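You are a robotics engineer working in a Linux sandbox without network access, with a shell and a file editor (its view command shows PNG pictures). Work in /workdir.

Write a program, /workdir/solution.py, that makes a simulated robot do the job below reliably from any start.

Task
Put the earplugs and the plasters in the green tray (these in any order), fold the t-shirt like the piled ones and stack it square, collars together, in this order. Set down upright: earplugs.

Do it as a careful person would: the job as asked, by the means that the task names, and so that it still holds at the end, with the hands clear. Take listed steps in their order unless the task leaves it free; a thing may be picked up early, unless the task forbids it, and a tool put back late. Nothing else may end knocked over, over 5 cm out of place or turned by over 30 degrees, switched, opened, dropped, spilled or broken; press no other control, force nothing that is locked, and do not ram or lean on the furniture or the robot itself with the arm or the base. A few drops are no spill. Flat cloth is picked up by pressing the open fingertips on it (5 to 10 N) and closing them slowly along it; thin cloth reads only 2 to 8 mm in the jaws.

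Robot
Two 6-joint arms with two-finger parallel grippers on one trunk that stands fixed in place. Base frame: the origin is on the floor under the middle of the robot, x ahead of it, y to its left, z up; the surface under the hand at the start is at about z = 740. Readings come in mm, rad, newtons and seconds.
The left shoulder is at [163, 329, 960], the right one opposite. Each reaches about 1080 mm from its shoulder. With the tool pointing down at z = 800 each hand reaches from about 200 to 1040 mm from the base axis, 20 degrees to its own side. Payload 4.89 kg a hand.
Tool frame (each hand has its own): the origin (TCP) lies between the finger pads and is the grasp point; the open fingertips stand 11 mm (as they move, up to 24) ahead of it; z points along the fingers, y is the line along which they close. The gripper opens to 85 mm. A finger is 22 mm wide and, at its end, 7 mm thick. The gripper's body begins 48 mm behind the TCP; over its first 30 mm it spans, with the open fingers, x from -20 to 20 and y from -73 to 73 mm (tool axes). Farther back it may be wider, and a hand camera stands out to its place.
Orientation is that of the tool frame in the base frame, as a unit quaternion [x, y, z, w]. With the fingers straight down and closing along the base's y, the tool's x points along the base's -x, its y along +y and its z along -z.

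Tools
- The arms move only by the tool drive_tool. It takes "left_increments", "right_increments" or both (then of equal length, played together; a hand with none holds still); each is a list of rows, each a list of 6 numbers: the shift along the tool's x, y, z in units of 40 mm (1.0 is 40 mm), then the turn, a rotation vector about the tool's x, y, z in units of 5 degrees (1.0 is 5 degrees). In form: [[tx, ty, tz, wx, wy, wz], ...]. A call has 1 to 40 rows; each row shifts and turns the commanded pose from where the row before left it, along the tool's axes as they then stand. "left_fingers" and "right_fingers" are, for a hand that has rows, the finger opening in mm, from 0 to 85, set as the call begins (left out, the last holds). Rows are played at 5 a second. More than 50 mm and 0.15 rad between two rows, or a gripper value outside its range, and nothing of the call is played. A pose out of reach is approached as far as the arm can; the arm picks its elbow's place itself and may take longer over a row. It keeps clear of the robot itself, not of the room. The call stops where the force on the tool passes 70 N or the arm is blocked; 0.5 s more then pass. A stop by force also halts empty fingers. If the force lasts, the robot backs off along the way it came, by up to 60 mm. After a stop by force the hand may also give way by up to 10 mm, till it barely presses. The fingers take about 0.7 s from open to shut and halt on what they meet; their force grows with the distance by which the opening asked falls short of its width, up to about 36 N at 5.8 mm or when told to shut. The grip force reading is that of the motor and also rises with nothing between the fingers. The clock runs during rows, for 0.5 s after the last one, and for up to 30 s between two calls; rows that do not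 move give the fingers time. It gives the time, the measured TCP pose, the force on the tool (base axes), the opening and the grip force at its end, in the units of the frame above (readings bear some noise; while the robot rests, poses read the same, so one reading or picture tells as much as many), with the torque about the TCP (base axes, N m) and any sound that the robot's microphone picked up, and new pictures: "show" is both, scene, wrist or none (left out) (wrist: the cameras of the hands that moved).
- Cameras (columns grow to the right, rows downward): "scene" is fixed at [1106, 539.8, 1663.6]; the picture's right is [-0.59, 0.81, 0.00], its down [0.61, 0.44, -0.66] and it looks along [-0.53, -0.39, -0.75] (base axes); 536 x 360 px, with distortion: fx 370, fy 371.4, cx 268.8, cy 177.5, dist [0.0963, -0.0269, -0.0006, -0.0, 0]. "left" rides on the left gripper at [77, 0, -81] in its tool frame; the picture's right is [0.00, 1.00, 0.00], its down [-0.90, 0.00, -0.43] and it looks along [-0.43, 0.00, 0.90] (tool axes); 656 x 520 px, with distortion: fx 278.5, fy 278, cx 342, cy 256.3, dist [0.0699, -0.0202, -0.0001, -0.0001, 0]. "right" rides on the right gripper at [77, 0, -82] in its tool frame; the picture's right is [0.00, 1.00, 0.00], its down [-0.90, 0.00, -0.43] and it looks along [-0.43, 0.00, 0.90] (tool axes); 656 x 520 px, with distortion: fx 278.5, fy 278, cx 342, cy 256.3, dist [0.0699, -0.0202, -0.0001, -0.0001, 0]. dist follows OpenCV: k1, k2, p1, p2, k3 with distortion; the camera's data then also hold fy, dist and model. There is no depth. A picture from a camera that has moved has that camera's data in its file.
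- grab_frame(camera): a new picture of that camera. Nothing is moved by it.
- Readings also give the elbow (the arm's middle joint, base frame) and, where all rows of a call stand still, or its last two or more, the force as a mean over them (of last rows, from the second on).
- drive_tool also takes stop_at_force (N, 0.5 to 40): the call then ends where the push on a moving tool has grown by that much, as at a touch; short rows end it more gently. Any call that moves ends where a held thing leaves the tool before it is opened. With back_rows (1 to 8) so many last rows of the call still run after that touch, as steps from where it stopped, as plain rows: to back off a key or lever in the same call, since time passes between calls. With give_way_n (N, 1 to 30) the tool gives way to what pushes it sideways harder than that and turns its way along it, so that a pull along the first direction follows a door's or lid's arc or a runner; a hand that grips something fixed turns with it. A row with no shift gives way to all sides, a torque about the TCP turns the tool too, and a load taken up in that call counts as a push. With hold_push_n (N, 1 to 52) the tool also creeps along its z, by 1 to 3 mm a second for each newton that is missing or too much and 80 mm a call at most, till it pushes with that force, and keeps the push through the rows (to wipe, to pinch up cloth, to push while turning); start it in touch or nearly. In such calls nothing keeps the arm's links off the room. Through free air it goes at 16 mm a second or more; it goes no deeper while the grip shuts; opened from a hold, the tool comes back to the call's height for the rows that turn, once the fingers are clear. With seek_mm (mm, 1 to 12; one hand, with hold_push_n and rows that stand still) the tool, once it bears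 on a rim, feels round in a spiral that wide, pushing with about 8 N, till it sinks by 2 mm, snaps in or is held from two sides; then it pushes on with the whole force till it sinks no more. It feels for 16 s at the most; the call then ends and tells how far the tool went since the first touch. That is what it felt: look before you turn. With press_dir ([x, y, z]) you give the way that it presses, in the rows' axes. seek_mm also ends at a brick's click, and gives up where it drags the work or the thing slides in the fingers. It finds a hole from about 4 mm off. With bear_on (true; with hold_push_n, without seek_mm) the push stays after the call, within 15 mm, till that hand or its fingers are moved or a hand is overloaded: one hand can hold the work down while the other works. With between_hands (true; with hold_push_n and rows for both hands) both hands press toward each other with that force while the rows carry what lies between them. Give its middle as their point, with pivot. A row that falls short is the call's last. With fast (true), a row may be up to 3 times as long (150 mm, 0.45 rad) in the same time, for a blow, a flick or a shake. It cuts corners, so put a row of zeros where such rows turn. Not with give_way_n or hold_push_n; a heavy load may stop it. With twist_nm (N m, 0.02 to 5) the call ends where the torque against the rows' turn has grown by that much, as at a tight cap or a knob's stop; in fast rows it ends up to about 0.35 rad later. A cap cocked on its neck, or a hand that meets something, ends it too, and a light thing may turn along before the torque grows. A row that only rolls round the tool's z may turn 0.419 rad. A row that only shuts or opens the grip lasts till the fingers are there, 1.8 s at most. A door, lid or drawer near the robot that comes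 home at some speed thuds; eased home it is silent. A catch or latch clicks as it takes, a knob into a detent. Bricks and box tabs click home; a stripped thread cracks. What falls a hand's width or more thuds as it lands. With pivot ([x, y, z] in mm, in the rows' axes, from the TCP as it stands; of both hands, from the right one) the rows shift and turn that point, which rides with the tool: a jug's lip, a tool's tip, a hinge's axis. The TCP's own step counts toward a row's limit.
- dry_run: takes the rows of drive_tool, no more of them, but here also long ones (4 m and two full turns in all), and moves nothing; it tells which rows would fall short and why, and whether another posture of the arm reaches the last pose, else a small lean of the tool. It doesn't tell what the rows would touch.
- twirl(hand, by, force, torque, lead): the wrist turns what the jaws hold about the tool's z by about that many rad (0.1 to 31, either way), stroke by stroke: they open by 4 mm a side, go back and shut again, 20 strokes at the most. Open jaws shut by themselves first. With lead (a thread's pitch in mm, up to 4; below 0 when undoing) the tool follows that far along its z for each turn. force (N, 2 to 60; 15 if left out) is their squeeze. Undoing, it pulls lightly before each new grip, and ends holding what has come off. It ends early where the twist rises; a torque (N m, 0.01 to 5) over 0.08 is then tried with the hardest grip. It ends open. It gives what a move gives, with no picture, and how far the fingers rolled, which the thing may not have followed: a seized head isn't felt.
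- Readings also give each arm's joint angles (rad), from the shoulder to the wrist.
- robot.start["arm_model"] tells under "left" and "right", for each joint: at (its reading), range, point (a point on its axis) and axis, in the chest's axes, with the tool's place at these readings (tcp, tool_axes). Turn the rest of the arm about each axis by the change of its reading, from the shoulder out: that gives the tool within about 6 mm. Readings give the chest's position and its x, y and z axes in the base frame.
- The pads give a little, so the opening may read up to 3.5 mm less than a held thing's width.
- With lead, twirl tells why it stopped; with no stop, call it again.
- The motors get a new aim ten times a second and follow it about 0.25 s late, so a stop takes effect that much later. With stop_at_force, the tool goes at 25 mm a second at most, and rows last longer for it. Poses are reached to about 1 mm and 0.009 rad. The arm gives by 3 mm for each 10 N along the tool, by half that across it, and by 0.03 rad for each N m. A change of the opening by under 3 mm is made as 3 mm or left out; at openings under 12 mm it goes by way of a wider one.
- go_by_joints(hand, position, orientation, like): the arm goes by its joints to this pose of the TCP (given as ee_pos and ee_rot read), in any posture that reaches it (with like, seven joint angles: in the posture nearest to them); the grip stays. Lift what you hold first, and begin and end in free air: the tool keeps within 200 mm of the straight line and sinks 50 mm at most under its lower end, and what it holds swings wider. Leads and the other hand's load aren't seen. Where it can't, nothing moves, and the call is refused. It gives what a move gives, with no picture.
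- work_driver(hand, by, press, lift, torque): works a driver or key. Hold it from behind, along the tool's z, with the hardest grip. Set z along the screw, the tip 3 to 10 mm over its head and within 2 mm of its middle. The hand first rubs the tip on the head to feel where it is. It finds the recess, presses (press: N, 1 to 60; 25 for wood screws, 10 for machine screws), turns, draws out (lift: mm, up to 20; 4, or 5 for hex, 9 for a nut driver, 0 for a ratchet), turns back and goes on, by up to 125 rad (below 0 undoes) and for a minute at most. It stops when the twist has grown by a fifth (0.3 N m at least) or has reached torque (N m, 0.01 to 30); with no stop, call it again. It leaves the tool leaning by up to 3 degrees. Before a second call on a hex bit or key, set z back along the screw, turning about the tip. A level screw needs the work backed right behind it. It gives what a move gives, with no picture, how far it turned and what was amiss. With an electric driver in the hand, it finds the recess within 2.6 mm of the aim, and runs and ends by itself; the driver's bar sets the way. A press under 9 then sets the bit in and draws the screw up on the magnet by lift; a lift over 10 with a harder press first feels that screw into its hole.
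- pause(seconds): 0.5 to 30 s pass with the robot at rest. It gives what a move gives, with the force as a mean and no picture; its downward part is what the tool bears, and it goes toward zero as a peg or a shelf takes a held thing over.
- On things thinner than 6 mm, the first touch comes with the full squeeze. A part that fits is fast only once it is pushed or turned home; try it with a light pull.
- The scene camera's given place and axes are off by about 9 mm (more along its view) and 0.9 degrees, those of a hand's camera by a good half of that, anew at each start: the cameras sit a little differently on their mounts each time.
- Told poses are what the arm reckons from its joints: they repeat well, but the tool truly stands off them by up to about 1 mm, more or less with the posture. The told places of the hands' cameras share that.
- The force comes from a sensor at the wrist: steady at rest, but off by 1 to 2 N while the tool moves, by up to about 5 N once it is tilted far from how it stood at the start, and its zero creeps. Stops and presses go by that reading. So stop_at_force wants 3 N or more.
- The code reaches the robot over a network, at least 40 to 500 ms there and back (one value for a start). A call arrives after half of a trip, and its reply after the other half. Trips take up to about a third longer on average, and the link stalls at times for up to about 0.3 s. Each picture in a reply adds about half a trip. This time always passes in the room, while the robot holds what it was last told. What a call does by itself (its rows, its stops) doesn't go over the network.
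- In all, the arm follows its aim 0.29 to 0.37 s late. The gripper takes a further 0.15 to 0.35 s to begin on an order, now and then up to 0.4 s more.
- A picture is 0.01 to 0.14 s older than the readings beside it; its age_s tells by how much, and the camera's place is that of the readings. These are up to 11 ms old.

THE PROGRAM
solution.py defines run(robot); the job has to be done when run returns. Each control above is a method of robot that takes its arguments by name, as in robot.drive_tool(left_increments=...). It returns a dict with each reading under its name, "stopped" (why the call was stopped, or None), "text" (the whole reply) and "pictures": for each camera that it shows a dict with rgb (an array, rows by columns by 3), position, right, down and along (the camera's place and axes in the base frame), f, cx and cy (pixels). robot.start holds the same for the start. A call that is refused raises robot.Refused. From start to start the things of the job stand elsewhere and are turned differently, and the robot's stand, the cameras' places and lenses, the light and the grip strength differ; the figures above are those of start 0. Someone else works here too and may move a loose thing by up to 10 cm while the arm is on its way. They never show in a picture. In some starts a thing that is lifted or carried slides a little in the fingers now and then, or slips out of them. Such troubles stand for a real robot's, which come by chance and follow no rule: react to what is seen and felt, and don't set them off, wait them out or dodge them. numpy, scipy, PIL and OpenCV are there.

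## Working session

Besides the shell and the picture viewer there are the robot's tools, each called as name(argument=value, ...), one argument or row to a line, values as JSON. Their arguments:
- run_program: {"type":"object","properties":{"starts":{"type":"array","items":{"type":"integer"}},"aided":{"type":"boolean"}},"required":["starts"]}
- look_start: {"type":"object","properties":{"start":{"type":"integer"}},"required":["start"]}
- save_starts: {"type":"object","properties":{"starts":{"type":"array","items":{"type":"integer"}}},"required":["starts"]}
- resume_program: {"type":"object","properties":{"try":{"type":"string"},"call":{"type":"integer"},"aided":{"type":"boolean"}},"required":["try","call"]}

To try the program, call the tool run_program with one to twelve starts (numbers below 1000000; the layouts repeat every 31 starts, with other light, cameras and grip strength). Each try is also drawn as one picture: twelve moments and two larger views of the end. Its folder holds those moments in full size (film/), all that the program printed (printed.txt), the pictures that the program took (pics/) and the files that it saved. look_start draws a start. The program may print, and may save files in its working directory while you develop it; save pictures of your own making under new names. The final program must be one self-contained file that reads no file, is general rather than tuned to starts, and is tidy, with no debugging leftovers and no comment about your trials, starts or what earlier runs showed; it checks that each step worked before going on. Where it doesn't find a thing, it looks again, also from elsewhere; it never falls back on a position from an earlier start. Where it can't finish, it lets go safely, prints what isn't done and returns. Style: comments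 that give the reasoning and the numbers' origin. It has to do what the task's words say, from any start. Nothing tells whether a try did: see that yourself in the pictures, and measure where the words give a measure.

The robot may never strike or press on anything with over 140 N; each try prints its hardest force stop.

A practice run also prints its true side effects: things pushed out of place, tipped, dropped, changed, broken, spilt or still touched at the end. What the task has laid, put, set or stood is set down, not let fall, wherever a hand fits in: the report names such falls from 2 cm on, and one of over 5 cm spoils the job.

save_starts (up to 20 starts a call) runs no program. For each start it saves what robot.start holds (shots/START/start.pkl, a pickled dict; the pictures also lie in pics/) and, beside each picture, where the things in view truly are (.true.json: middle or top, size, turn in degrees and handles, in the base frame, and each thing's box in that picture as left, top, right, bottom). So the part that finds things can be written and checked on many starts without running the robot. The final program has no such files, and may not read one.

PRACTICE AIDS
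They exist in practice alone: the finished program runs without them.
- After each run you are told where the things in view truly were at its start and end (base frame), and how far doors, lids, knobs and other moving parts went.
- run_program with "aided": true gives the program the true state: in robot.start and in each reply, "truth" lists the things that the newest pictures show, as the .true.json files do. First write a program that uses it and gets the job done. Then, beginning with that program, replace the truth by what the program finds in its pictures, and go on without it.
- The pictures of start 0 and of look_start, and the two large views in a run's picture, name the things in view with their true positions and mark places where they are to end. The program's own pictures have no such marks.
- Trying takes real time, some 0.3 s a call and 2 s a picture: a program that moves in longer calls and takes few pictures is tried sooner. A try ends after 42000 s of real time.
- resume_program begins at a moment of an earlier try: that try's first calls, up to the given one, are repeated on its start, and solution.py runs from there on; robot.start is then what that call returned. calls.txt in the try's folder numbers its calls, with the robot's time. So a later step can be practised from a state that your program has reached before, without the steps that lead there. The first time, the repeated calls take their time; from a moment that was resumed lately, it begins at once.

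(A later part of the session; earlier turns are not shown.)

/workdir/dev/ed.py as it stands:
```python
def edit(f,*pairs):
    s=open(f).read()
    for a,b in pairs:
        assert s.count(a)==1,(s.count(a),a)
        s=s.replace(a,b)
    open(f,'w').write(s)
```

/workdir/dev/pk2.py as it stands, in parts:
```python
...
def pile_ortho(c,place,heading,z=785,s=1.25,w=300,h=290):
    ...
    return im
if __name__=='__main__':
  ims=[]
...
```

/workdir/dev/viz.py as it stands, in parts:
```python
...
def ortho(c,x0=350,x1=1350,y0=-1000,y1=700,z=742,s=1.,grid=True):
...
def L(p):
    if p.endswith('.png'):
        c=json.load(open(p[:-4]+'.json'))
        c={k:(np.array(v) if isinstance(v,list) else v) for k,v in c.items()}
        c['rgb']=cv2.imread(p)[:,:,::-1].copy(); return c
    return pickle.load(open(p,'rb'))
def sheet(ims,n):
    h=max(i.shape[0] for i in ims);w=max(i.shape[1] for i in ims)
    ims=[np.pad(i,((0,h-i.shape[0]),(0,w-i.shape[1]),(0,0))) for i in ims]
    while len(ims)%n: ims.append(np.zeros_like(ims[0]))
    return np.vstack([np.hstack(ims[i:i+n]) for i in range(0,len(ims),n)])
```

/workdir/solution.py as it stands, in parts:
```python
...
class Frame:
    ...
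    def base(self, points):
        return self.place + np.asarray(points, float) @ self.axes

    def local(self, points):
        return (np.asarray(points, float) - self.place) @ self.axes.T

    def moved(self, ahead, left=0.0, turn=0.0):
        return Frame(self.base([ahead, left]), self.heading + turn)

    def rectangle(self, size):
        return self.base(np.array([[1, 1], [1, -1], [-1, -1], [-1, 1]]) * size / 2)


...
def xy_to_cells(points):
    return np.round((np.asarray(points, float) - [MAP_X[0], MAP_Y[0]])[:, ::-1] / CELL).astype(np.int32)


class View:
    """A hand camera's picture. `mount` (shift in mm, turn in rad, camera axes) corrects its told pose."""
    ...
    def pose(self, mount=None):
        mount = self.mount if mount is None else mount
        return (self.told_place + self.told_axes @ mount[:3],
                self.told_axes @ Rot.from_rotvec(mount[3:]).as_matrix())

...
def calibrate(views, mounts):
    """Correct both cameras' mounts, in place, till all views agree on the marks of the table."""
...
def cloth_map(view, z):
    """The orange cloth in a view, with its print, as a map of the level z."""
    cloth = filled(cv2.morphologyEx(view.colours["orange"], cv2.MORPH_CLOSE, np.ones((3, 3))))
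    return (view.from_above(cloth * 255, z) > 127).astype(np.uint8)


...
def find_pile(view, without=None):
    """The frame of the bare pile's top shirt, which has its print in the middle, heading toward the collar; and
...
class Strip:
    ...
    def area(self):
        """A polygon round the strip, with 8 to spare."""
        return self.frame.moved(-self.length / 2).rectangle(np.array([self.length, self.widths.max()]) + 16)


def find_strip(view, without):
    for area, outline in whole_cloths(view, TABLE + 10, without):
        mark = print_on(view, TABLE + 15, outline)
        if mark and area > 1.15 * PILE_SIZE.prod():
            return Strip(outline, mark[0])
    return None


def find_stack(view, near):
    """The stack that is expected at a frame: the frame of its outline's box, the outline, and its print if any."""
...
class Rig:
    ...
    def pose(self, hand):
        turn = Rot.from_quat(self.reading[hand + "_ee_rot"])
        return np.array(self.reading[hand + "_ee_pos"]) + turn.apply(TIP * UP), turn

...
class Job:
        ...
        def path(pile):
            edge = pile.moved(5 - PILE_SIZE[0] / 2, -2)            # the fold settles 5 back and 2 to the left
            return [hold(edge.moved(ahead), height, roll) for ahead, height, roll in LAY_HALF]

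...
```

run_program(
  starts=[310,311,312,313,314,315,316,317,318,319,320,321],
  aided=false,
)

```text
start 310: the program ran to its end; ended at 216 s after 102 calls; force stops 0; side effects: none; picture: runs/033_start310/film.png
truly, at the start (base frame, mm): earplugs middle [814.0, 331.0, 766.0], turned -122.0 degrees; green tray top [598.0, 210.0, 744.0], turned -90.0 degrees; plasters middle [726.0, -457.0, 762.0], turned -109.0 degrees; orange t-shirt middle [807.0, -129.0, 750.0], its own corners (two of the hem, then the upper outer ends) [[550.0, 56.0, 742.0], [574.0, -418.0, 750.0], [947.0, -443.0, 743.0], [871.0, 238.0, 766.0]], the middle of its top edge [1035.0, -86.0, 742.0], 70% lying open; green tray middle [598.0, 210.0, 755.0], turned -90.0 degrees; folded orange t-shirt middle [798.0, -683.0, 769.0], turned -80.0 degrees
truly, at the end (base frame, mm): earplugs middle [600.0, 247.0, 770.0], turned -122.0 degrees; green tray top [598.0, 210.0, 744.0], turned -90.0 degrees; plasters middle [599.0, 175.0, 766.0], turned -104.0 degrees; orange t-shirt middle [772.0, -680.0, 793.0], its own corners (two of the hem, then the upper outer ends) [[904.0, -602.0, 793.0], [894.0, -709.0, 792.0], [878.0, -705.0, 800.0], [866.0, -684.0, 804.0]], the middle of its top edge [948.0, -644.0, 781.0], 29% lying open
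Looking again, as the jaws read 0.0 mm where the earplugs should be

start 311: the program ran to its end; ended at 197 s after 81 calls; force stops 0; side effects: none; picture: runs/033_start311/film.png
truly, at the start (base frame, mm): earplugs middle [705.0, 324.0, 766.0], turned -100.0 degrees; green tray top [548.0, 310.0, 744.0], turned -90.0 degrees; plasters middle [674.0, -347.0, 762.0], turned -101.0 degrees; orange t-shirt middle [757.0, -29.0, 750.0], its own corners (two of the hem, then the upper outer ends) [[500.0, 156.0, 742.0], [524.0, -318.0, 750.0], [897.0, -343.0, 743.0], [821.0, 338.0, 766.0]], the middle of its top edge [985.0, 14.0, 742.0], 70% lying open; green tray middle [548.0, 310.0, 755.0], turned -90.0 degrees
truly, at the end (base frame, mm): earplugs middle [549.0, 343.0, 770.0], turned -101.0 degrees; green tray top [548.0, 310.0, 744.0], turned -90.0 degrees; plasters middle [547.0, 278.0, 766.0], turned -102.0 degrees; orange t-shirt middle [700.0, -563.0, 792.0], its own corners (two of the hem, then the upper outer ends) [[839.0, -487.0, 793.0], [821.0, -577.0, 796.0], [788.0, -533.0, 785.0], [789.0, -603.0, 806.0]], the middle of its top edge [881.0, -535.0, 781.0], 28% lying open; folded orange t-shirt middle [721.0, -554.0, 769.0], turned -81.0 degrees; folded orange t-shirt middle [723.0, -550.0, 749.0], turned -82.0 degrees; green tray middle [548.0, 310.0, 755.0], turned -90.0 degrees

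start 312: the program ran to its end; ended at 263 s after 122 calls; force stops 0; side effects: none; picture: runs/033_start312/film.png
truly, at the start (base frame, mm): earplugs middle [642.0, 412.0, 766.0], turned 82.0 degrees; green tray top [498.0, 310.0, 744.0], turned -90.0 degrees; plasters middle [718.0, -364.0, 762.0], turned -105.0 degrees; orange t-shirt middle [707.0, -29.0, 750.0], its own corners (two of the hem, then the upper outer ends) [[450.0, 156.0, 742.0], [474.0, -318.0, 750.0], [847.0, -343.0, 743.0], [771.0, 338.0, 766.0]], the middle of its top edge [935.0, 14.0, 742.0], 70% lying open; green tray middle [498.0, 310.0, 755.0], turned -90.0 degrees
truly, at the end (base frame, mm): earplugs middle [499.0, 346.0, 770.0], turned 81.0 degrees; green tray top [498.0, 310.0, 744.0], turned -90.0 degrees; plasters middle [500.0, 276.0, 766.0], turned -90.0 degrees; orange t-shirt middle [613.0, -566.0, 792.0], its own corners (two of the hem, then the upper outer ends) [[755.0, -505.0, 788.0], [735.0, -590.0, 790.0], [687.0, -546.0, 789.0], [698.0, -620.0, 801.0]], the middle of its top edge [795.0, -564.0, 781.0], 29% lying open; folded orange t-shirt middle [634.0, -562.0, 769.0], turned -88.0 degrees; folded orange t-shirt middle [628.0, -577.0, 749.0], turned -96.0 degrees; green tray middle [498.0, 310.0, 755.0], turned -90.0 degrees

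start 313: the program ran to its end; ended at 190 s after 81 calls; force stops 0; side effects: none; picture: runs/033_start313/film.png
truly, at the start (base frame, mm): earplugs middle [790.0, 375.0, 766.0], turned -117.0 degrees; green tray top [598.0, 360.0, 744.0], turned -90.0 degrees; plasters middle [736.0, -309.0, 762.0], turned -104.0 degrees; orange t-shirt middle [807.0, 21.0, 750.0], its own corners (two of the hem, then the upper outer ends) [[550.0, 206.0, 742.0], [574.0, -268.0, 750.0], [947.0, -293.0, 743.0], [871.0, 388.0, 766.0]], the middle of its top edge [1035.0, 64.0, 742.0], 70% lying open; green tray middle [598.0, 360.0, 755.0], turned -90.0 degrees; folded orange t-shirt middle [772.0, -549.0, 769.0], turned -73.0 degrees
truly, at the end (base frame, mm): earplugs middle [599.0, 394.0, 770.0], turned -162.0 degrees; green tray top [598.0, 360.0, 744.0], turned -90.0 degrees; plasters middle [600.0, 325.0, 766.0], turned -104.0 degrees; orange t-shirt middle [745.0, -552.0, 794.0], its own corners (two of the hem, then the upper outer ends) [[847.0, -451.0, 784.0], [852.0, -550.0, 792.0], [823.0, -525.0, 793.0], [851.0, -549.0, 803.0]], the middle of its top edge [925.0, -511.0, 781.0], 28% lying open; green tray middle [598.0, 360.0, 755.0], turned -90.0 degrees; folded orange t-shirt middle [762.0, -544.0, 769.0], turned -74.0 degrees; folded orange t-shirt middle [763.0, -546.0, 749.0], turned -76.0 degrees

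start 314: the program ran to its end; ended at 233 s after 86 calls; force stops 0; side effects: none; picture: runs/033_start314/film.png
truly, at the start (base frame, mm): earplugs middle [723.0, 398.0, 766.0], turned -102.0 degrees; green tray top [548.0, 410.0, 744.0], turned -90.0 degrees; plasters middle [672.0, -244.0, 762.0], turned -67.0 degrees; orange t-shirt middle [757.0, 71.0, 750.0], its own corners (two of the hem, then the upper outer ends) [[500.0, 256.0, 742.0], [524.0, -218.0, 750.0], [897.0, -243.0, 743.0], [821.0, 438.0, 766.0]], the middle of its top edge [985.0, 114.0, 742.0], 70% lying open; green tray middle [548.0, 410.0, 755.0], turned -90.0 degrees
truly, at the end (base frame, mm): earplugs middle [548.0, 445.0, 770.0], turned -131.0 degrees; green tray top [548.0, 410.0, 744.0], turned -90.0 degrees; plasters middle [547.0, 377.0, 766.0], turned -67.0 degrees; orange t-shirt middle [631.0, -485.0, 793.0], its own corners (two of the hem, then the upper outer ends) [[779.0, -425.0, 786.0], [751.0, -530.0, 782.0], [717.0, -478.0, 784.0], [708.0, -545.0, 803.0]], the middle of its top edge [816.0, -487.0, 781.0], 28% lying open; folded orange t-shirt middle [654.0, -484.0, 769.0], turned -90.0 degrees; green tray middle [548.0, 410.0, 755.0], turned -90.0 degrees; folded orange t-shirt middle [660.0, -488.0, 749.0], turned -92.0 degrees

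start 315: the program ran to its end; ended at 184 s after 80 calls; force stops 0; side effects: none; picture: runs/033_start315/film.png
truly, at the start (base frame, mm): earplugs middle [698.0, 370.0, 766.0], turned 35.0 degrees; green tray top [548.0, 260.0, 744.0], turned -90.0 degrees; plasters middle [684.0, -399.0, 762.0], turned -60.0 degrees; orange t-shirt middle [757.0, -79.0, 750.0], its own corners (two of the hem, then the upper outer ends) [[500.0, 106.0, 742.0], [524.0, -368.0, 750.0], [897.0, -393.0, 743.0], [821.0, 288.0, 766.0]], the middle of its top edge [985.0, -36.0, 742.0], 70% lying open; green tray middle [548.0, 260.0, 755.0], turned -90.0 degrees; folded orange t-shirt middle [674.0, -624.0, 769.0], turned -86.0 degrees; folded orange t-shirt middle [679.0, -627.0, 749.0], turned -88.0 degrees
truly, at the end (base frame, mm): earplugs middle [547.0, 295.0, 770.0], turned 35.0 degrees; green tray top [548.0, 260.0, 744.0], turned -90.0 degrees; plasters middle [548.0, 226.0, 766.0], turned -60.0 degrees; orange t-shirt middle [648.0, -619.0, 792.0], its own corners (two of the hem, then the upper outer ends) [[775.0, -575.0, 793.0], [766.0, -662.0, 788.0], [746.0, -607.0, 786.0], [742.0, -644.0, 803.0]], the middle of its top edge [831.0, -610.0, 781.0], 28% lying open; folded orange t-shirt middle [668.0, -613.0, 769.0], turned -88.0 degrees; folded orange t-shirt middle [673.0, -616.0, 749.0], turned -90.0 degrees

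start 316: the program ran to its end; ended at 183 s after 80 calls; force stops 0; side effects: none; picture: runs/033_start316/film.png
truly, at the start (base frame, mm): earplugs middle [690.0, 437.0, 766.0], turned -1.0 degrees; green tray top [548.0, 360.0, 744.0], turned -90.0 degrees; plasters middle [738.0, -271.0, 762.0], turned -86.0 degrees; orange t-shirt middle [757.0, 21.0, 750.0], its own corners (two of the hem, then the upper outer ends) [[500.0, 206.0, 742.0], [524.0, -267.0, 750.0], [897.0, -293.0, 743.0], [821.0, 389.0, 766.0]], the middle of its top edge [985.0, 64.0, 742.0], 70% lying open; green tray middle [548.0, 360.0, 755.0], turned -90.0 degrees
truly, at the end (base frame, mm): earplugs middle [548.0, 394.0, 770.0], turned 14.0 degrees; green tray top [548.0, 360.0, 744.0], turned -90.0 degrees; plasters middle [547.0, 328.0, 766.0], turned -127.0 degrees; orange t-shirt middle [704.0, -513.0, 793.0], its own corners (two of the hem, then the upper outer ends) [[832.0, -398.0, 790.0], [814.0, -512.0, 791.0], [784.0, -504.0, 793.0], [803.0, -514.0, 803.0]], the middle of its top edge [880.0, -462.0, 781.0], 28% lying open; green tray middle [548.0, 360.0, 755.0], turned -90.0 degrees; folded orange t-shirt middle [722.0, -514.0, 769.0], turned -77.0 degrees; folded orange t-shirt middle [726.0, -516.0, 749.0], turned -79.0 degrees

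start 317: the program ran to its end; ended at 187 s after 80 calls; force stops 0; side effects: none; picture: runs/033_start317/film.png
truly, at the start (base frame, mm): earplugs middle [744.0, 378.0, 766.0], turned -67.0 degrees; green tray top [598.0, 360.0, 744.0], turned -90.0 degrees; plasters middle [802.0, -314.0, 762.0], turned -93.0 degrees; orange t-shirt middle [807.0, 21.0, 750.0], its own corners (two of the hem, then the upper outer ends) [[550.0, 206.0, 742.0], [574.0, -268.0, 750.0], [947.0, -293.0, 743.0], [871.0, 388.0, 766.0]], the middle of its top edge [1035.0, 64.0, 742.0], 70% lying open; green tray middle [598.0, 360.0, 755.0], turned -90.0 degrees; folded orange t-shirt middle [749.0, -545.0, 769.0], turned -75.0 degrees; folded orange t-shirt middle [754.0, -550.0, 749.0], turned -77.0 degrees
truly, at the end (base frame, mm): earplugs middle [598.0, 394.0, 770.0], turned -37.0 degrees; green tray top [598.0, 360.0, 744.0], turned -90.0 degrees; plasters middle [600.0, 326.0, 766.0], turned -93.0 degrees; orange t-shirt middle [719.0, -542.0, 793.0], its own corners (two of the hem, then the upper outer ends) [[836.0, -448.0, 789.0], [828.0, -554.0, 787.0], [804.0, -514.0, 788.0], [820.0, -544.0, 798.0]], the middle of its top edge [899.0, -493.0, 781.0], 29% lying open; folded orange t-shirt middle [734.0, -537.0, 769.0], turned -76.0 degrees; green tray middle [598.0, 360.0, 755.0], turned -90.0 degrees; folded orange t-shirt middle [736.0, -539.0, 749.0], turned -77.0 degrees

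start 318: the program ran to its end; ended at 206 s after 92 calls; force stops 0; side effects: none; picture: runs/033_start318/film.png
truly, at the start (base frame, mm): earplugs middle [752.0, 412.0, 766.0], turned -79.0 degrees; green tray top [598.0, 360.0, 744.0], turned -90.0 degrees; plasters middle [792.0, -304.0, 762.0], turned -92.0 degrees; orange t-shirt middle [807.0, 21.0, 750.0], its own corners (two of the hem, then the upper outer ends) [[550.0, 206.0, 742.0], [574.0, -268.0, 750.0], [947.0, -293.0, 743.0], [871.0, 388.0, 766.0]], the middle of its top edge [1035.0, 64.0, 742.0], 70% lying open; green tray middle [598.0, 360.0, 755.0], turned -90.0 degrees
truly, at the end (base frame, mm): earplugs middle [597.0, 394.0, 770.0], turned -79.0 degrees; green tray top [598.0, 360.0, 744.0], turned -90.0 degrees; plasters middle [599.0, 325.0, 766.0], turned -79.0 degrees; orange t-shirt middle [711.0, -508.0, 792.0], its own corners (two of the hem, then the upper outer ends) [[845.0, -480.0, 792.0], [822.0, -555.0, 788.0], [803.0, -510.0, 793.0], [793.0, -569.0, 802.0]], the middle of its top edge [898.0, -507.0, 781.0], 29% lying open; folded orange t-shirt middle [729.0, -509.0, 769.0], turned -91.0 degrees; green tray middle [598.0, 360.0, 755.0], turned -90.0 degrees; folded orange t-shirt middle [733.0, -514.0, 749.0], turned -92.0 degrees

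start 319: the program ran to its end; ended at 191 s after 81 calls; force stops 0; side effects: none; picture: runs/033_start319/film.png
truly, at the start (base frame, mm): earplugs middle [746.0, 254.0, 766.0], turned -167.0 degrees; green tray top [598.0, 210.0, 744.0], turned -90.0 degrees; plasters middle [733.0, -465.0, 762.0], turned -51.0 degrees; orange t-shirt middle [807.0, -129.0, 750.0], its own corners (two of the hem, then the upper outer ends) [[550.0, 56.0, 742.0], [574.0, -418.0, 750.0], [947.0, -443.0, 743.0], [871.0, 238.0, 766.0]], the middle of its top edge [1035.0, -86.0, 742.0], 70% lying open; green tray middle [598.0, 210.0, 755.0], turned -90.0 degrees
truly, at the end (base frame, mm): earplugs middle [599.0, 244.0, 770.0], turned -168.0 degrees; green tray top [598.0, 210.0, 744.0], turned -90.0 degrees; plasters middle [597.0, 174.0, 766.0], turned -55.0 degrees; orange t-shirt middle [763.0, -697.0, 794.0], its own corners (two of the hem, then the upper outer ends) [[899.0, -616.0, 790.0], [887.0, -714.0, 797.0], [849.0, -671.0, 790.0], [848.0, -742.0, 797.0]], the middle of its top edge [942.0, -672.0, 781.0], 27% lying open

start 320: the program ran to its end; ended at 205 s after 80 calls; force stops 0; side effects: none; picture: runs/033_start320/film.png
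truly, at the start (base frame, mm): earplugs middle [664.0, 325.0, 766.0], turned -75.0 degrees; green tray top [548.0, 360.0, 744.0], turned -90.0 degrees; plasters middle [690.0, -291.0, 762.0], turned -85.0 degrees; orange t-shirt middle [757.0, 21.0, 750.0], its own corners (two of the hem, then the upper outer ends) [[500.0, 206.0, 742.0], [524.0, -268.0, 750.0], [897.0, -293.0, 743.0], [821.0, 388.0, 766.0]], the middle of its top edge [985.0, 64.0, 742.0], 70% lying open; green tray middle [548.0, 360.0, 755.0], turned -90.0 degrees
truly, at the end (base frame, mm): earplugs middle [548.0, 392.0, 770.0], turned -30.0 degrees; green tray top [548.0, 360.0, 744.0], turned -90.0 degrees; plasters middle [546.0, 325.0, 766.0], turned -85.0 degrees; orange t-shirt middle [715.0, -534.0, 793.0], its own corners (two of the hem, then the upper outer ends) [[864.0, -493.0, 792.0], [825.0, -584.0, 786.0], [803.0, -540.0, 789.0], [795.0, -598.0, 809.0]], the middle of its top edge [896.0, -548.0, 781.0], 27% lying open; green tray middle [548.0, 360.0, 755.0], turned -90.0 degrees; folded orange t-shirt middle [735.0, -534.0, 769.0], turned -94.0 degrees; folded orange t-shirt middle [739.0, -539.0, 749.0], turned -94.0 degrees

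start 321: the program ran to its end; ended at 205 s after 87 calls; force stops 0; side effects: none; picture: runs/033_start321/film.png
truly, at the start (base frame, mm): earplugs middle [737.0, 175.0, 766.0], turned -109.0 degrees; green tray top [598.0, 210.0, 744.0], turned -90.0 degrees; plasters middle [768.0, -452.0, 762.0], turned -70.0 degrees; orange t-shirt middle [807.0, -129.0, 750.0], its own corners (two of the hem, then the upper outer ends) [[550.0, 56.0, 742.0], [574.0, -418.0, 750.0], [947.0, -443.0, 743.0], [871.0, 238.0, 766.0]], the middle of its top edge [1035.0, -86.0, 742.0], 70% lying open; green tray middle [598.0, 210.0, 755.0], turned -90.0 degrees
truly, at the end (base frame, mm): earplugs middle [598.0, 245.0, 770.0], turned -154.0 degrees; green tray top [598.0, 210.0, 744.0], turned -90.0 degrees; plasters middle [598.0, 176.0, 766.0], turned -70.0 degrees; orange t-shirt middle [713.0, -661.0, 794.0], its own corners (two of the hem, then the upper outer ends) [[850.0, -596.0, 786.0], [812.0, -724.0, 796.0], [798.0, -713.0, 796.0], [804.0, -686.0, 806.0]], the middle of its top edge [891.0, -677.0, 781.0], 28% lying open; folded orange t-shirt middle [733.0, -661.0, 769.0], turned -98.0 degrees; folded orange t-shirt middle [737.0, -669.0, 749.0], turned -99.0 degrees
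```

```bash
cd /workdir && cp solution.py dev/final_033.py && cat runs/033_start312/calls.txt | cut -c1-110 | head -20; ls runs/033_start312/pics | grep png | tr '\n' ' '; cat runs/033_start312/pics/002_left.json | head -c 900; cat runs/033_start31[02]/printed.txt
```

```text
1 3.4 s drive_tool
2 3.5 s grab_frame
3 3.6 s grab_frame
4 7.1 s drive_tool
5 7.2 s grab_frame
6 7.4 s grab_frame
7 10.9 s drive_tool
8 10.9 s grab_frame
9 11.1 s grab_frame
10 16.3 s drive_tool
11 16.4 s grab_frame
12 18.1 s drive_tool
13 21.5 s drive_tool
14 24.0 s drive_tool
15 27.6 s drive_tool
16 27.7 s grab_frame
17 30.1 s drive_tool
18 32.1 s drive_tool
19 33.7 s drive_tool
20 35.1 s drive_tool
000_left.png 000_right.png 000_scene.png 002_left.png 003_right.png 006_left.png 007_right.png 009_left.png 010_right.png 013_left.png 020_right.png 028_right.png 034_left.png 042_left.png 044_right.png 061_right.png 063_left.png 072_right.png 080_right.png 088_right.png 095_right.png 104_right.png 120_right.png 127_right.png 129_right.png 136_right.png 138_right.png 145_right.png 147_right.png 149_left.png {"position": [631.9, 201.1, 1283.5], "right": [-0.9627, -0.1719, -0.2087], "down": [-0.2468, 0.8741, 0.4184], "along": [0.1105, 0.4544, -0.8839], "f": 278.5, "cx": 342.0, "cy": 256.3, "fy": 278.0, "dist": [0.0699, -0.0202, -0.0001, -0.0001, 0], "model": "radial", "age_s": 0.081}Looking again, as the jaws read 0.0 mm where the earplugs should be
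```

```bash
cd /workdir && cat > dev/meas.py <<'E'
"""Measure clean runs: replay the pictures."""
import sys,glob,os,re,importlib.util; sys.path.insert(0,'dev')
from viz import *
from pk2 import pile_ortho
from multiprocessing import Pool
def one(d):
    spec=importlib.util.spec_from_file_location('S',d+'/solution.py'); S=importlib.util.module_from_spec(spec); spec.loader.exec_module(S)
    fs=sorted(f for f in glob.glob(d+'/pics/*.png') if not os.path.basename(f).startswith('000') and 'scene' not in f)
    mounts={'left':np.zeros(6),'right':np.zeros(6)}
    cs=[(L(f),os.path.basename(f)[4:-4],os.path.basename(f)[:3]) for f in fs]
    vs=[S.View(c,h,mounts[h]) for c,h,_ in cs]
    S.calibrate(vs[:6],mounts)
    out=[]; strip=None; pile=None; piles=[]; stacks=[]; home=None
    for (c,h,n),v in list(zip(cs,vs))[6:]:
        cam=v.pose()[0]
        if h=='left' or strip is None:
            s=S.find_strip(v,pile and pile.rectangle(S.PILE_SIZE+30)) if pile else None
            if s is not None and not stacks and cam[2]>1250 and h=='left': strip=s; out.append(f'{n} strip len {s.length:.0f} w {s.widths[::-3].round().astype(int).tolist()} fault {s.fault:.0f}'); continue
        if h=='right':
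            # is the strip still there?
            gone=False
            if strip is not None:
                m=S.cloth_map(v,S.TABLE+10); p=np.array([strip.frame.base([-strip.length+k,0]) for k in (60,100,140)]); cc=S.xy_to_cells(p)
                gone=not m[cc[:,1],cc[:,0]].any()
                gone=gone or bool(stacks)
            if not gone:
                r=S.find_pile(v,strip and strip.area())
                if r: pile=r[0]; home=home or pile; out.append(f'{n} pile {pile.place.round()} {pile.heading:.0f} shear {r[1]:.0f}')
            else:
                r=S.find_stack(v,stacks[-1][1][0] if stacks else pile)
                if r: stacks.append((dict(c,mount=mounts[h]),r,n))
    ims=[]
    if stacks:
        c,r,n=stacks[0]; l=pile.local(r[1])
        out.append(f'{n} PACKET size {np.ptp(l,axis=0).round()} over {(l.max(0)-S.PILE_SIZE/2).round()} {(-l.min(0)-S.PILE_SIZE/2).round()} print {pile.local(r[2][0]).round() if r[2] else None} {((r[2][1]-pile.heading)%180-90) if r[2] else 0:.0f}')
        im=pile_ortho(c,pile.place,pile.heading,w=205,h=235,s=1.25); cv2.putText(im,d.split('start')[-1],(5,25),0,.8,(255,255,255),2); ims.append(im)
        top=r[0]; off=(*top.local(pile.place),pile.heading-top.heading)
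        c,r,n=stacks[-1]; p=r[0].moved(*off); l=p.local(r[1])
        out.append(f'{n} END size {np.ptp(l,axis=0).round()} home gap {np.linalg.norm(p.place-home.place):.0f} turn {p.heading-home.heading:.0f} pushes {len(stacks)-2}')
        im=pile_ortho(c,p.place,p.heading,w=205,h=235,s=1.25); cv2.putText(im,d.split('start')[-1]+' end',(5,25),0,.8,(255,255,255),2); ims.append(im)
    return d,out,ims
if __name__=='__main__':
    ds=sorted(sum((glob.glob('runs/'+a+'*') for a in sys.argv[1:]),[]))
    with Pool(4) as P: R=P.map(one,ds)
    for d,out,ims in R: print('==',d,'; '.join(out))
    cv2.imwrite('v/a.png',sheet([i[0] for _,_,i in R if i],4)); cv2.imwrite('v/b.png',sheet([i[1] for _,_,i in R if i],4))
E
OMP_NUM_THREADS=1 python3 dev/meas.py 033
```

```text
== runs/033_start310 078 pile [ 801. -686.] 10 shear 3; 080 strip len 690 w [270, 265, 265, 261] fault 14; 090 pile [ 677. -473.] 27 shear 2; 098 pile [ 668. -464.] 30 shear 2; 115 PACKET size [370. 288.] over [-9.  0.] [7. 2.] print [10.  4.] -0; 115 END size [370. 288.] home gap 259 turn 20 pushes -1
== runs/033_start311 062 pile [ 733. -564.] 10 shear 3; 064 strip len 687 w [258, 260, 260, 259] fault 6; 074 pile [ 671. -431.] 34 shear 2; 091 PACKET size [371. 288.] over [-9. -5.] [8. 7.] print [ 7. -2.] -0; 101 END size [370. 289.] home gap 14 turn -2 pushes 1
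== runs/033_start312 061 pile [ 626. -569.] -4 shear 2; 063 strip len 688 w [262, 264, 262, 258] fault 8; 072 pile [ 668. -438.] 33 shear 26; 080 pile [ 713. -514.] 32 shear 24; 088 pile [ 667. -433.] 35 shear 24; 095 pile [ 718. -506.] 35 shear 22; 104 pile [ 669. -435.] 35 shear 22; 120 PACKET size [383. 295.] over [-8. -4.] [19. 12.] print [ 6. -5.] -2; 147 END size [385. 297.] home gap 12 turn 7 pushes 3
== runs/033_start313 062 pile [ 776. -550.] 16 shear 3; 064 strip len 688 w [263, 260, 262, 258] fault 7; 074 pile [ 671. -440.] 34 shear 2; 092 PACKET size [377. 288.] over [-2. -4.] [7. 6.] print [ 7. -8.] -2; 102 END size [374. 289.] home gap 12 turn -3 pushes 1
== runs/033_start314 065 pile [ 668. -495.] 1 shear 1; 067 strip len 689 w [257, 258, 258, 258] fault 5; 076 pile [ 666. -424.] 32 shear 1; 093 PACKET size [372. 280.] over [-9. -3.] [ 9. -2.] print [8. 0.] 1; 110 END size [369. 278.] home gap 17 turn -1 pushes 2
== runs/033_start315 062 pile [ 677. -624.] 4 shear 1; 064 strip len 685 w [259, 259, 258, 257] fault 6; 073 pile [ 669. -428.] 29 shear 1; 090 PACKET size [374. 289.] over [-5. -4.] [7. 7.] print [11. -4.] -0; 090 END size [374. 289.] home gap 196 turn 25 pushes -1
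== runs/033_start316 061 pile [ 742. -522.] 14 shear 2; 063 strip len 692 w [259, 259, 261, 257] fault 5; 072 pile [ 675. -426.] 28 shear 1; 089 PACKET size [373. 293.] over [-4.  9.] [ 4. -2.] print [8. 2.] 2; 099 END size [370. 291.] home gap 19 turn -1 pushes 1
== runs/033_start317 062 pile [ 752. -545.] 15 shear 1; 064 strip len 685 w [260, 262, 258, 257] fault 9; 073 pile [ 671. -441.] 35 shear 1; 090 PACKET size [376. 290.] over [-5.  1.] [9. 3.] print [10. -1.] 0; 100 END size [374. 290.] home gap 16 turn -1 pushes 1
== runs/033_start318 060 pile [ 733. -506.] -3 shear 1; 062 strip len 684 w [262, 267, 272, 266] fault 18; 071 pile [ 672. -438.] 32 shear 3; 088 PACKET size [376. 290.] over [-5. -0.] [9. 4.] print [10.  6.] -1; 112 END size [374. 289.] home gap 2 turn 1 pushes 3
== runs/033_start319 060 pile [ 792. -702.] 10 shear 2; 062 strip len 690 w [256, 257, 257, 258] fault 6; 072 pile [ 672. -462.] 33 shear 1; 089 PACKET size [367. 277.] over [-9. -4.] [ 4. -4.] print [10.  1.] 0; 089 END size [367. 277.] home gap 268 turn 24 pushes -1
== runs/033_start320 064 pile [ 759. -546.] -1 shear 2; 066 strip len 685 w [249, 255, 259, 258] fault 7; 075 pile [ 672. -430.] 34 shear 1; 092 PACKET size [369. 282.] over [-9. -1.] [ 6. -3.] print [9. 1.] 1; 102 END size [369. 279.] home gap 24 turn -3 pushes 1
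== runs/033_start321 061 pile [ 739. -669.] -7 shear 1; 063 strip len 692 w [269, 271, 266, 262] fault 17; 074 pile [ 671. -455.] 29 shear 1; 091 PACKET size [371. 293.] over [-7.  4.] [7. 4.] print [7. 0.] 0; 091 END size [371. 293.] home gap 224 turn 37 pushes -1
```

```bash
cd /workdir && python3 - <<'E'
import sys; sys.path.insert(0,'dev')
from ed import edit
edit('dev/meas.py',("r=S.find_stack(v,stacks[-1][1][0] if stacks else pile)\n","r=S.find_stack(v,stacks[-1][1][0] if stacks else pile) or (stacks and S.find_stack(v,home))\n"))
E
OMP_NUM_THREADS=1 python3 dev/meas.py 033 | grep -o "start3..\|END.*" | paste - -
```

```text
start310	END size [369. 289.] home gap 14 turn -1 pushes 1
start311	END size [370. 289.] home gap 14 turn -2 pushes 1
start312	END size [385. 297.] home gap 12 turn 7 pushes 3
start313	END size [374. 289.] home gap 12 turn -3 pushes 1
start314	END size [369. 278.] home gap 17 turn -1 pushes 2
start315	END size [371. 290.] home gap 16 turn -4 pushes 1
start316	END size [370. 291.] home gap 19 turn -1 pushes 1
start317	END size [374. 290.] home gap 16 turn -1 pushes 1
start318	END size [374. 289.] home gap 2 turn 1 pushes 3
start319	END size [366. 276.] home gap 12 turn -1 pushes 1
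start320	END size [369. 279.] home gap 24 turn -3 pushes 1
start321	END size [370. 294.] home gap 11 turn -1 pushes 2
```

View /workdir/v/b.png

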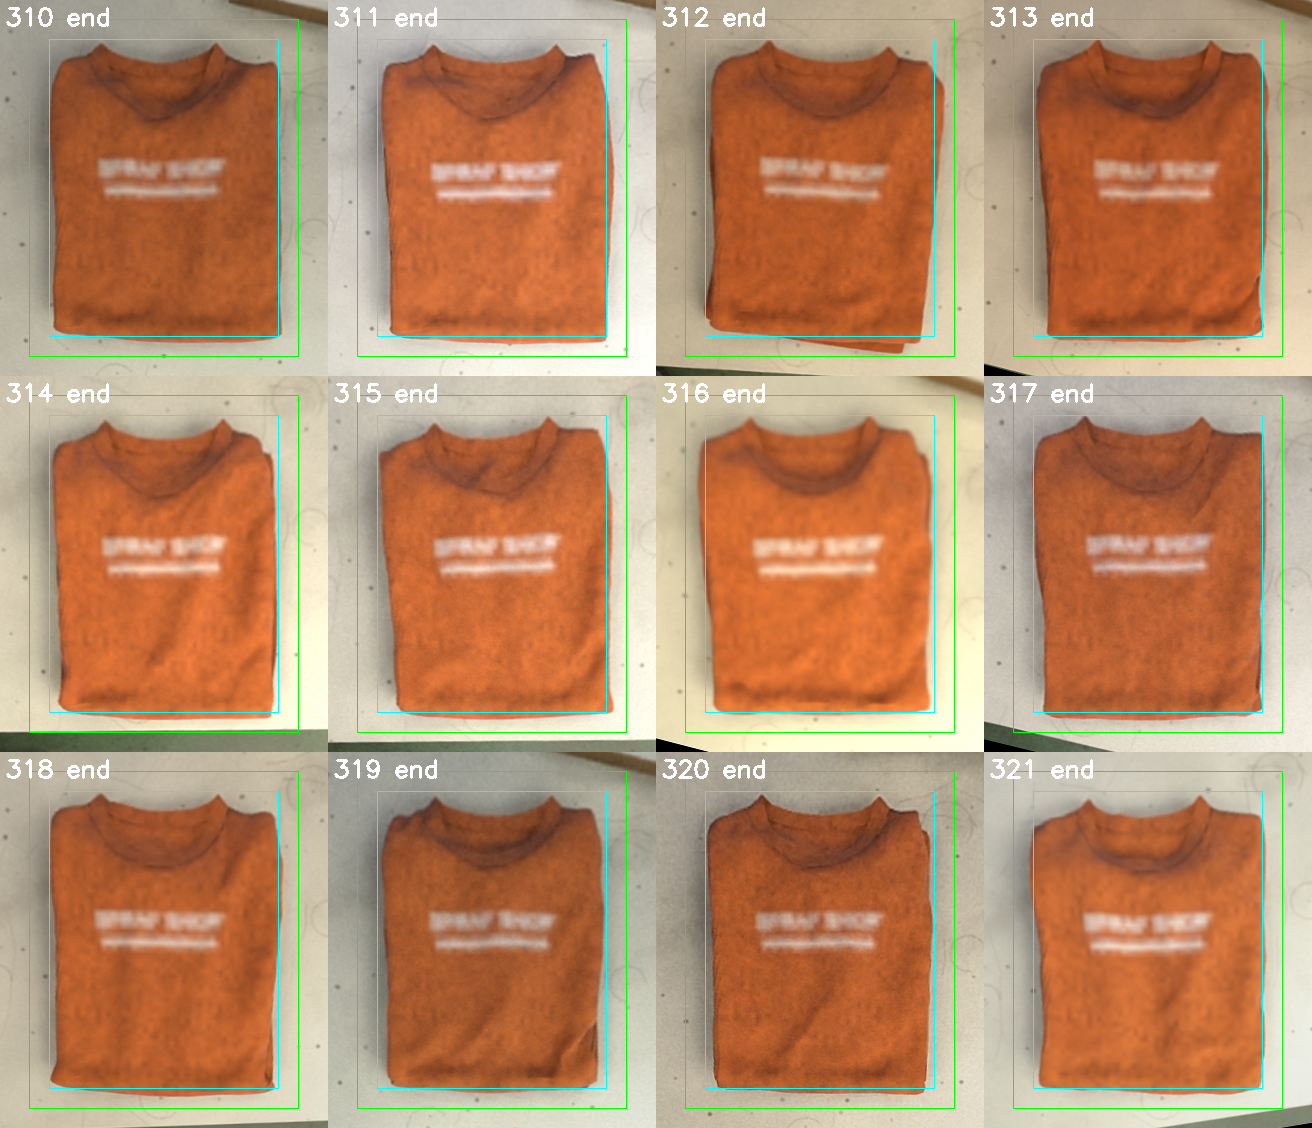

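View /workdir/runs/033_start312/film.png

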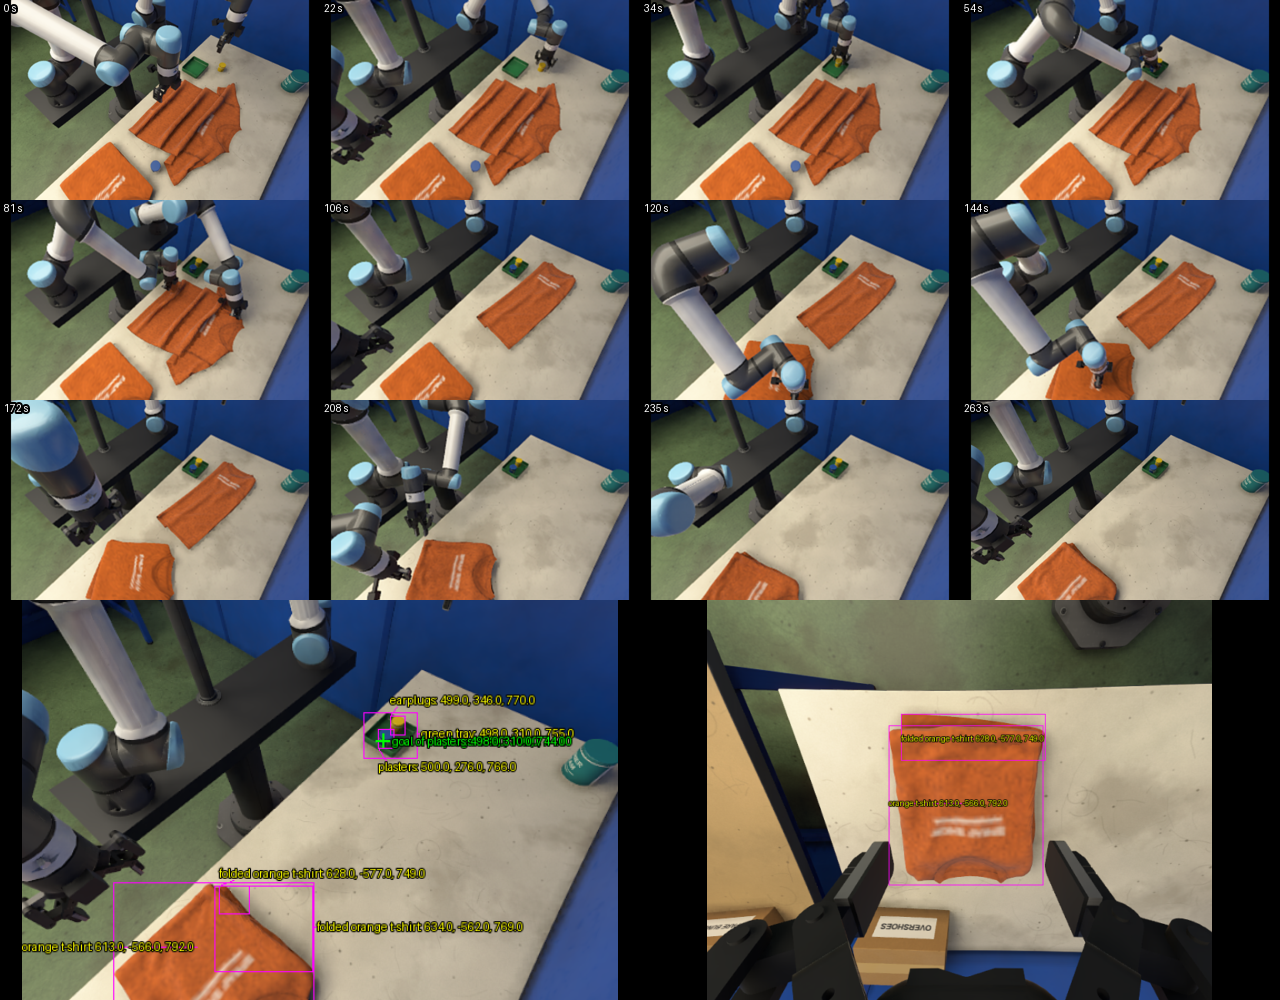

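```bash
cd /workdir && python3 - <<'E'
import sys; sys.path.insert(0,'dev')
from viz import *
ims=[]
for n in ['061','072','080','088','095','104']:
    c=L(f'runs/033_start312/pics/{n}_right.png'); im=ortho(c,420,980,-800,-200,z=775,s=1.3,grid=False); cv2.putText(im,n,(5,25),0,.8,(255,255,255),2); ims.append(im)
cv2.imwrite('v/c.png',sheet(ims,3))
fs=sorted(glob.glob('runs/033_start310/pics/*.png')); print([os.path.basename(f) for f in fs])
E
```

```text
['000_left.png', '000_right.png', '000_scene.png', '002_left.png', '003_right.png', '006_left.png', '007_right.png', '009_left.png', '010_right.png', '013_left.png', '023_left.png', '025_left.png', '027_right.png', '030_left.png', '036_right.png', '044_right.png', '050_left.png', '058_left.png', '061_right.png', '078_right.png', '080_left.png', '090_right.png', '098_right.png', '115_right.png', '122_right.png', '124_right.png', '126_left.png']
```

View /workdir/v/c.png

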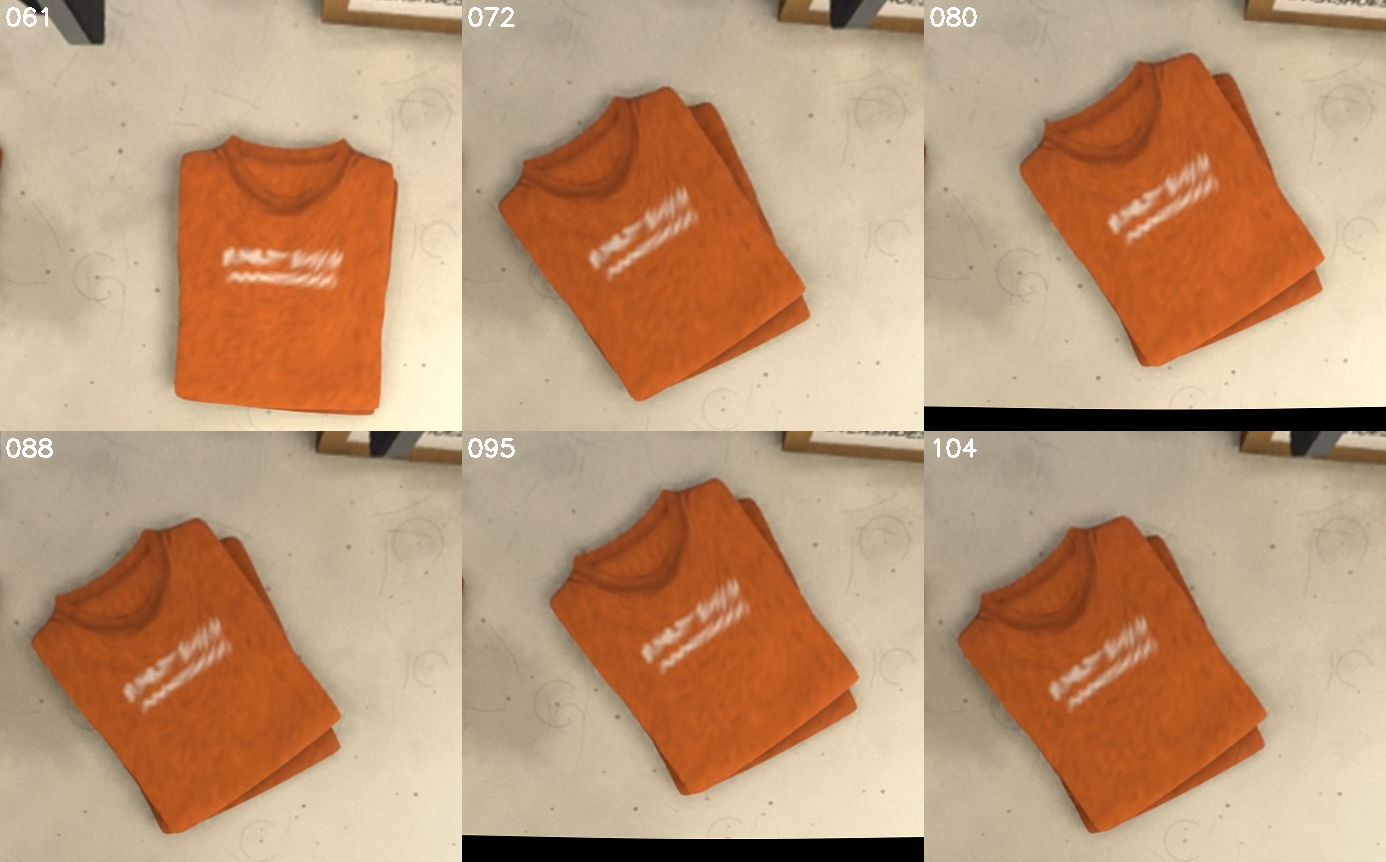

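```bash
cd /workdir && cat > dev/trays.py <<'E'
import sys; sys.path.insert(0,'dev')
from viz import *
ims=[]
for d in sorted(sum((glob.glob('runs/'+a+'*') for a in sys.argv[1:]),[])):
    f=sorted(glob.glob(d+'/pics/*.png'))[-1]; im=cv2.imread(f)[40:260,230:450].copy(); cv2.putText(im,d.split('start')[-1],(5,22),0,.7,(0,0,255),2); ims.append(im)
cv2.imwrite('v/t.png',sheet(ims,6))
E
python3 dev/trays.py 033; python3 - <<'E'
import sys; sys.path.insert(0,'/workdir/dev')
from viz import *
a=sheet([cv2.resize(cv2.imread(f'runs/033_start310/pics/{n}_left.png'),(440,349)) for n in ('013','023','025')],3)
cv2.imwrite('v/t.png',np.vstack([cv2.imread('v/t.png'),a]))
E
```

```text
(no output)
```

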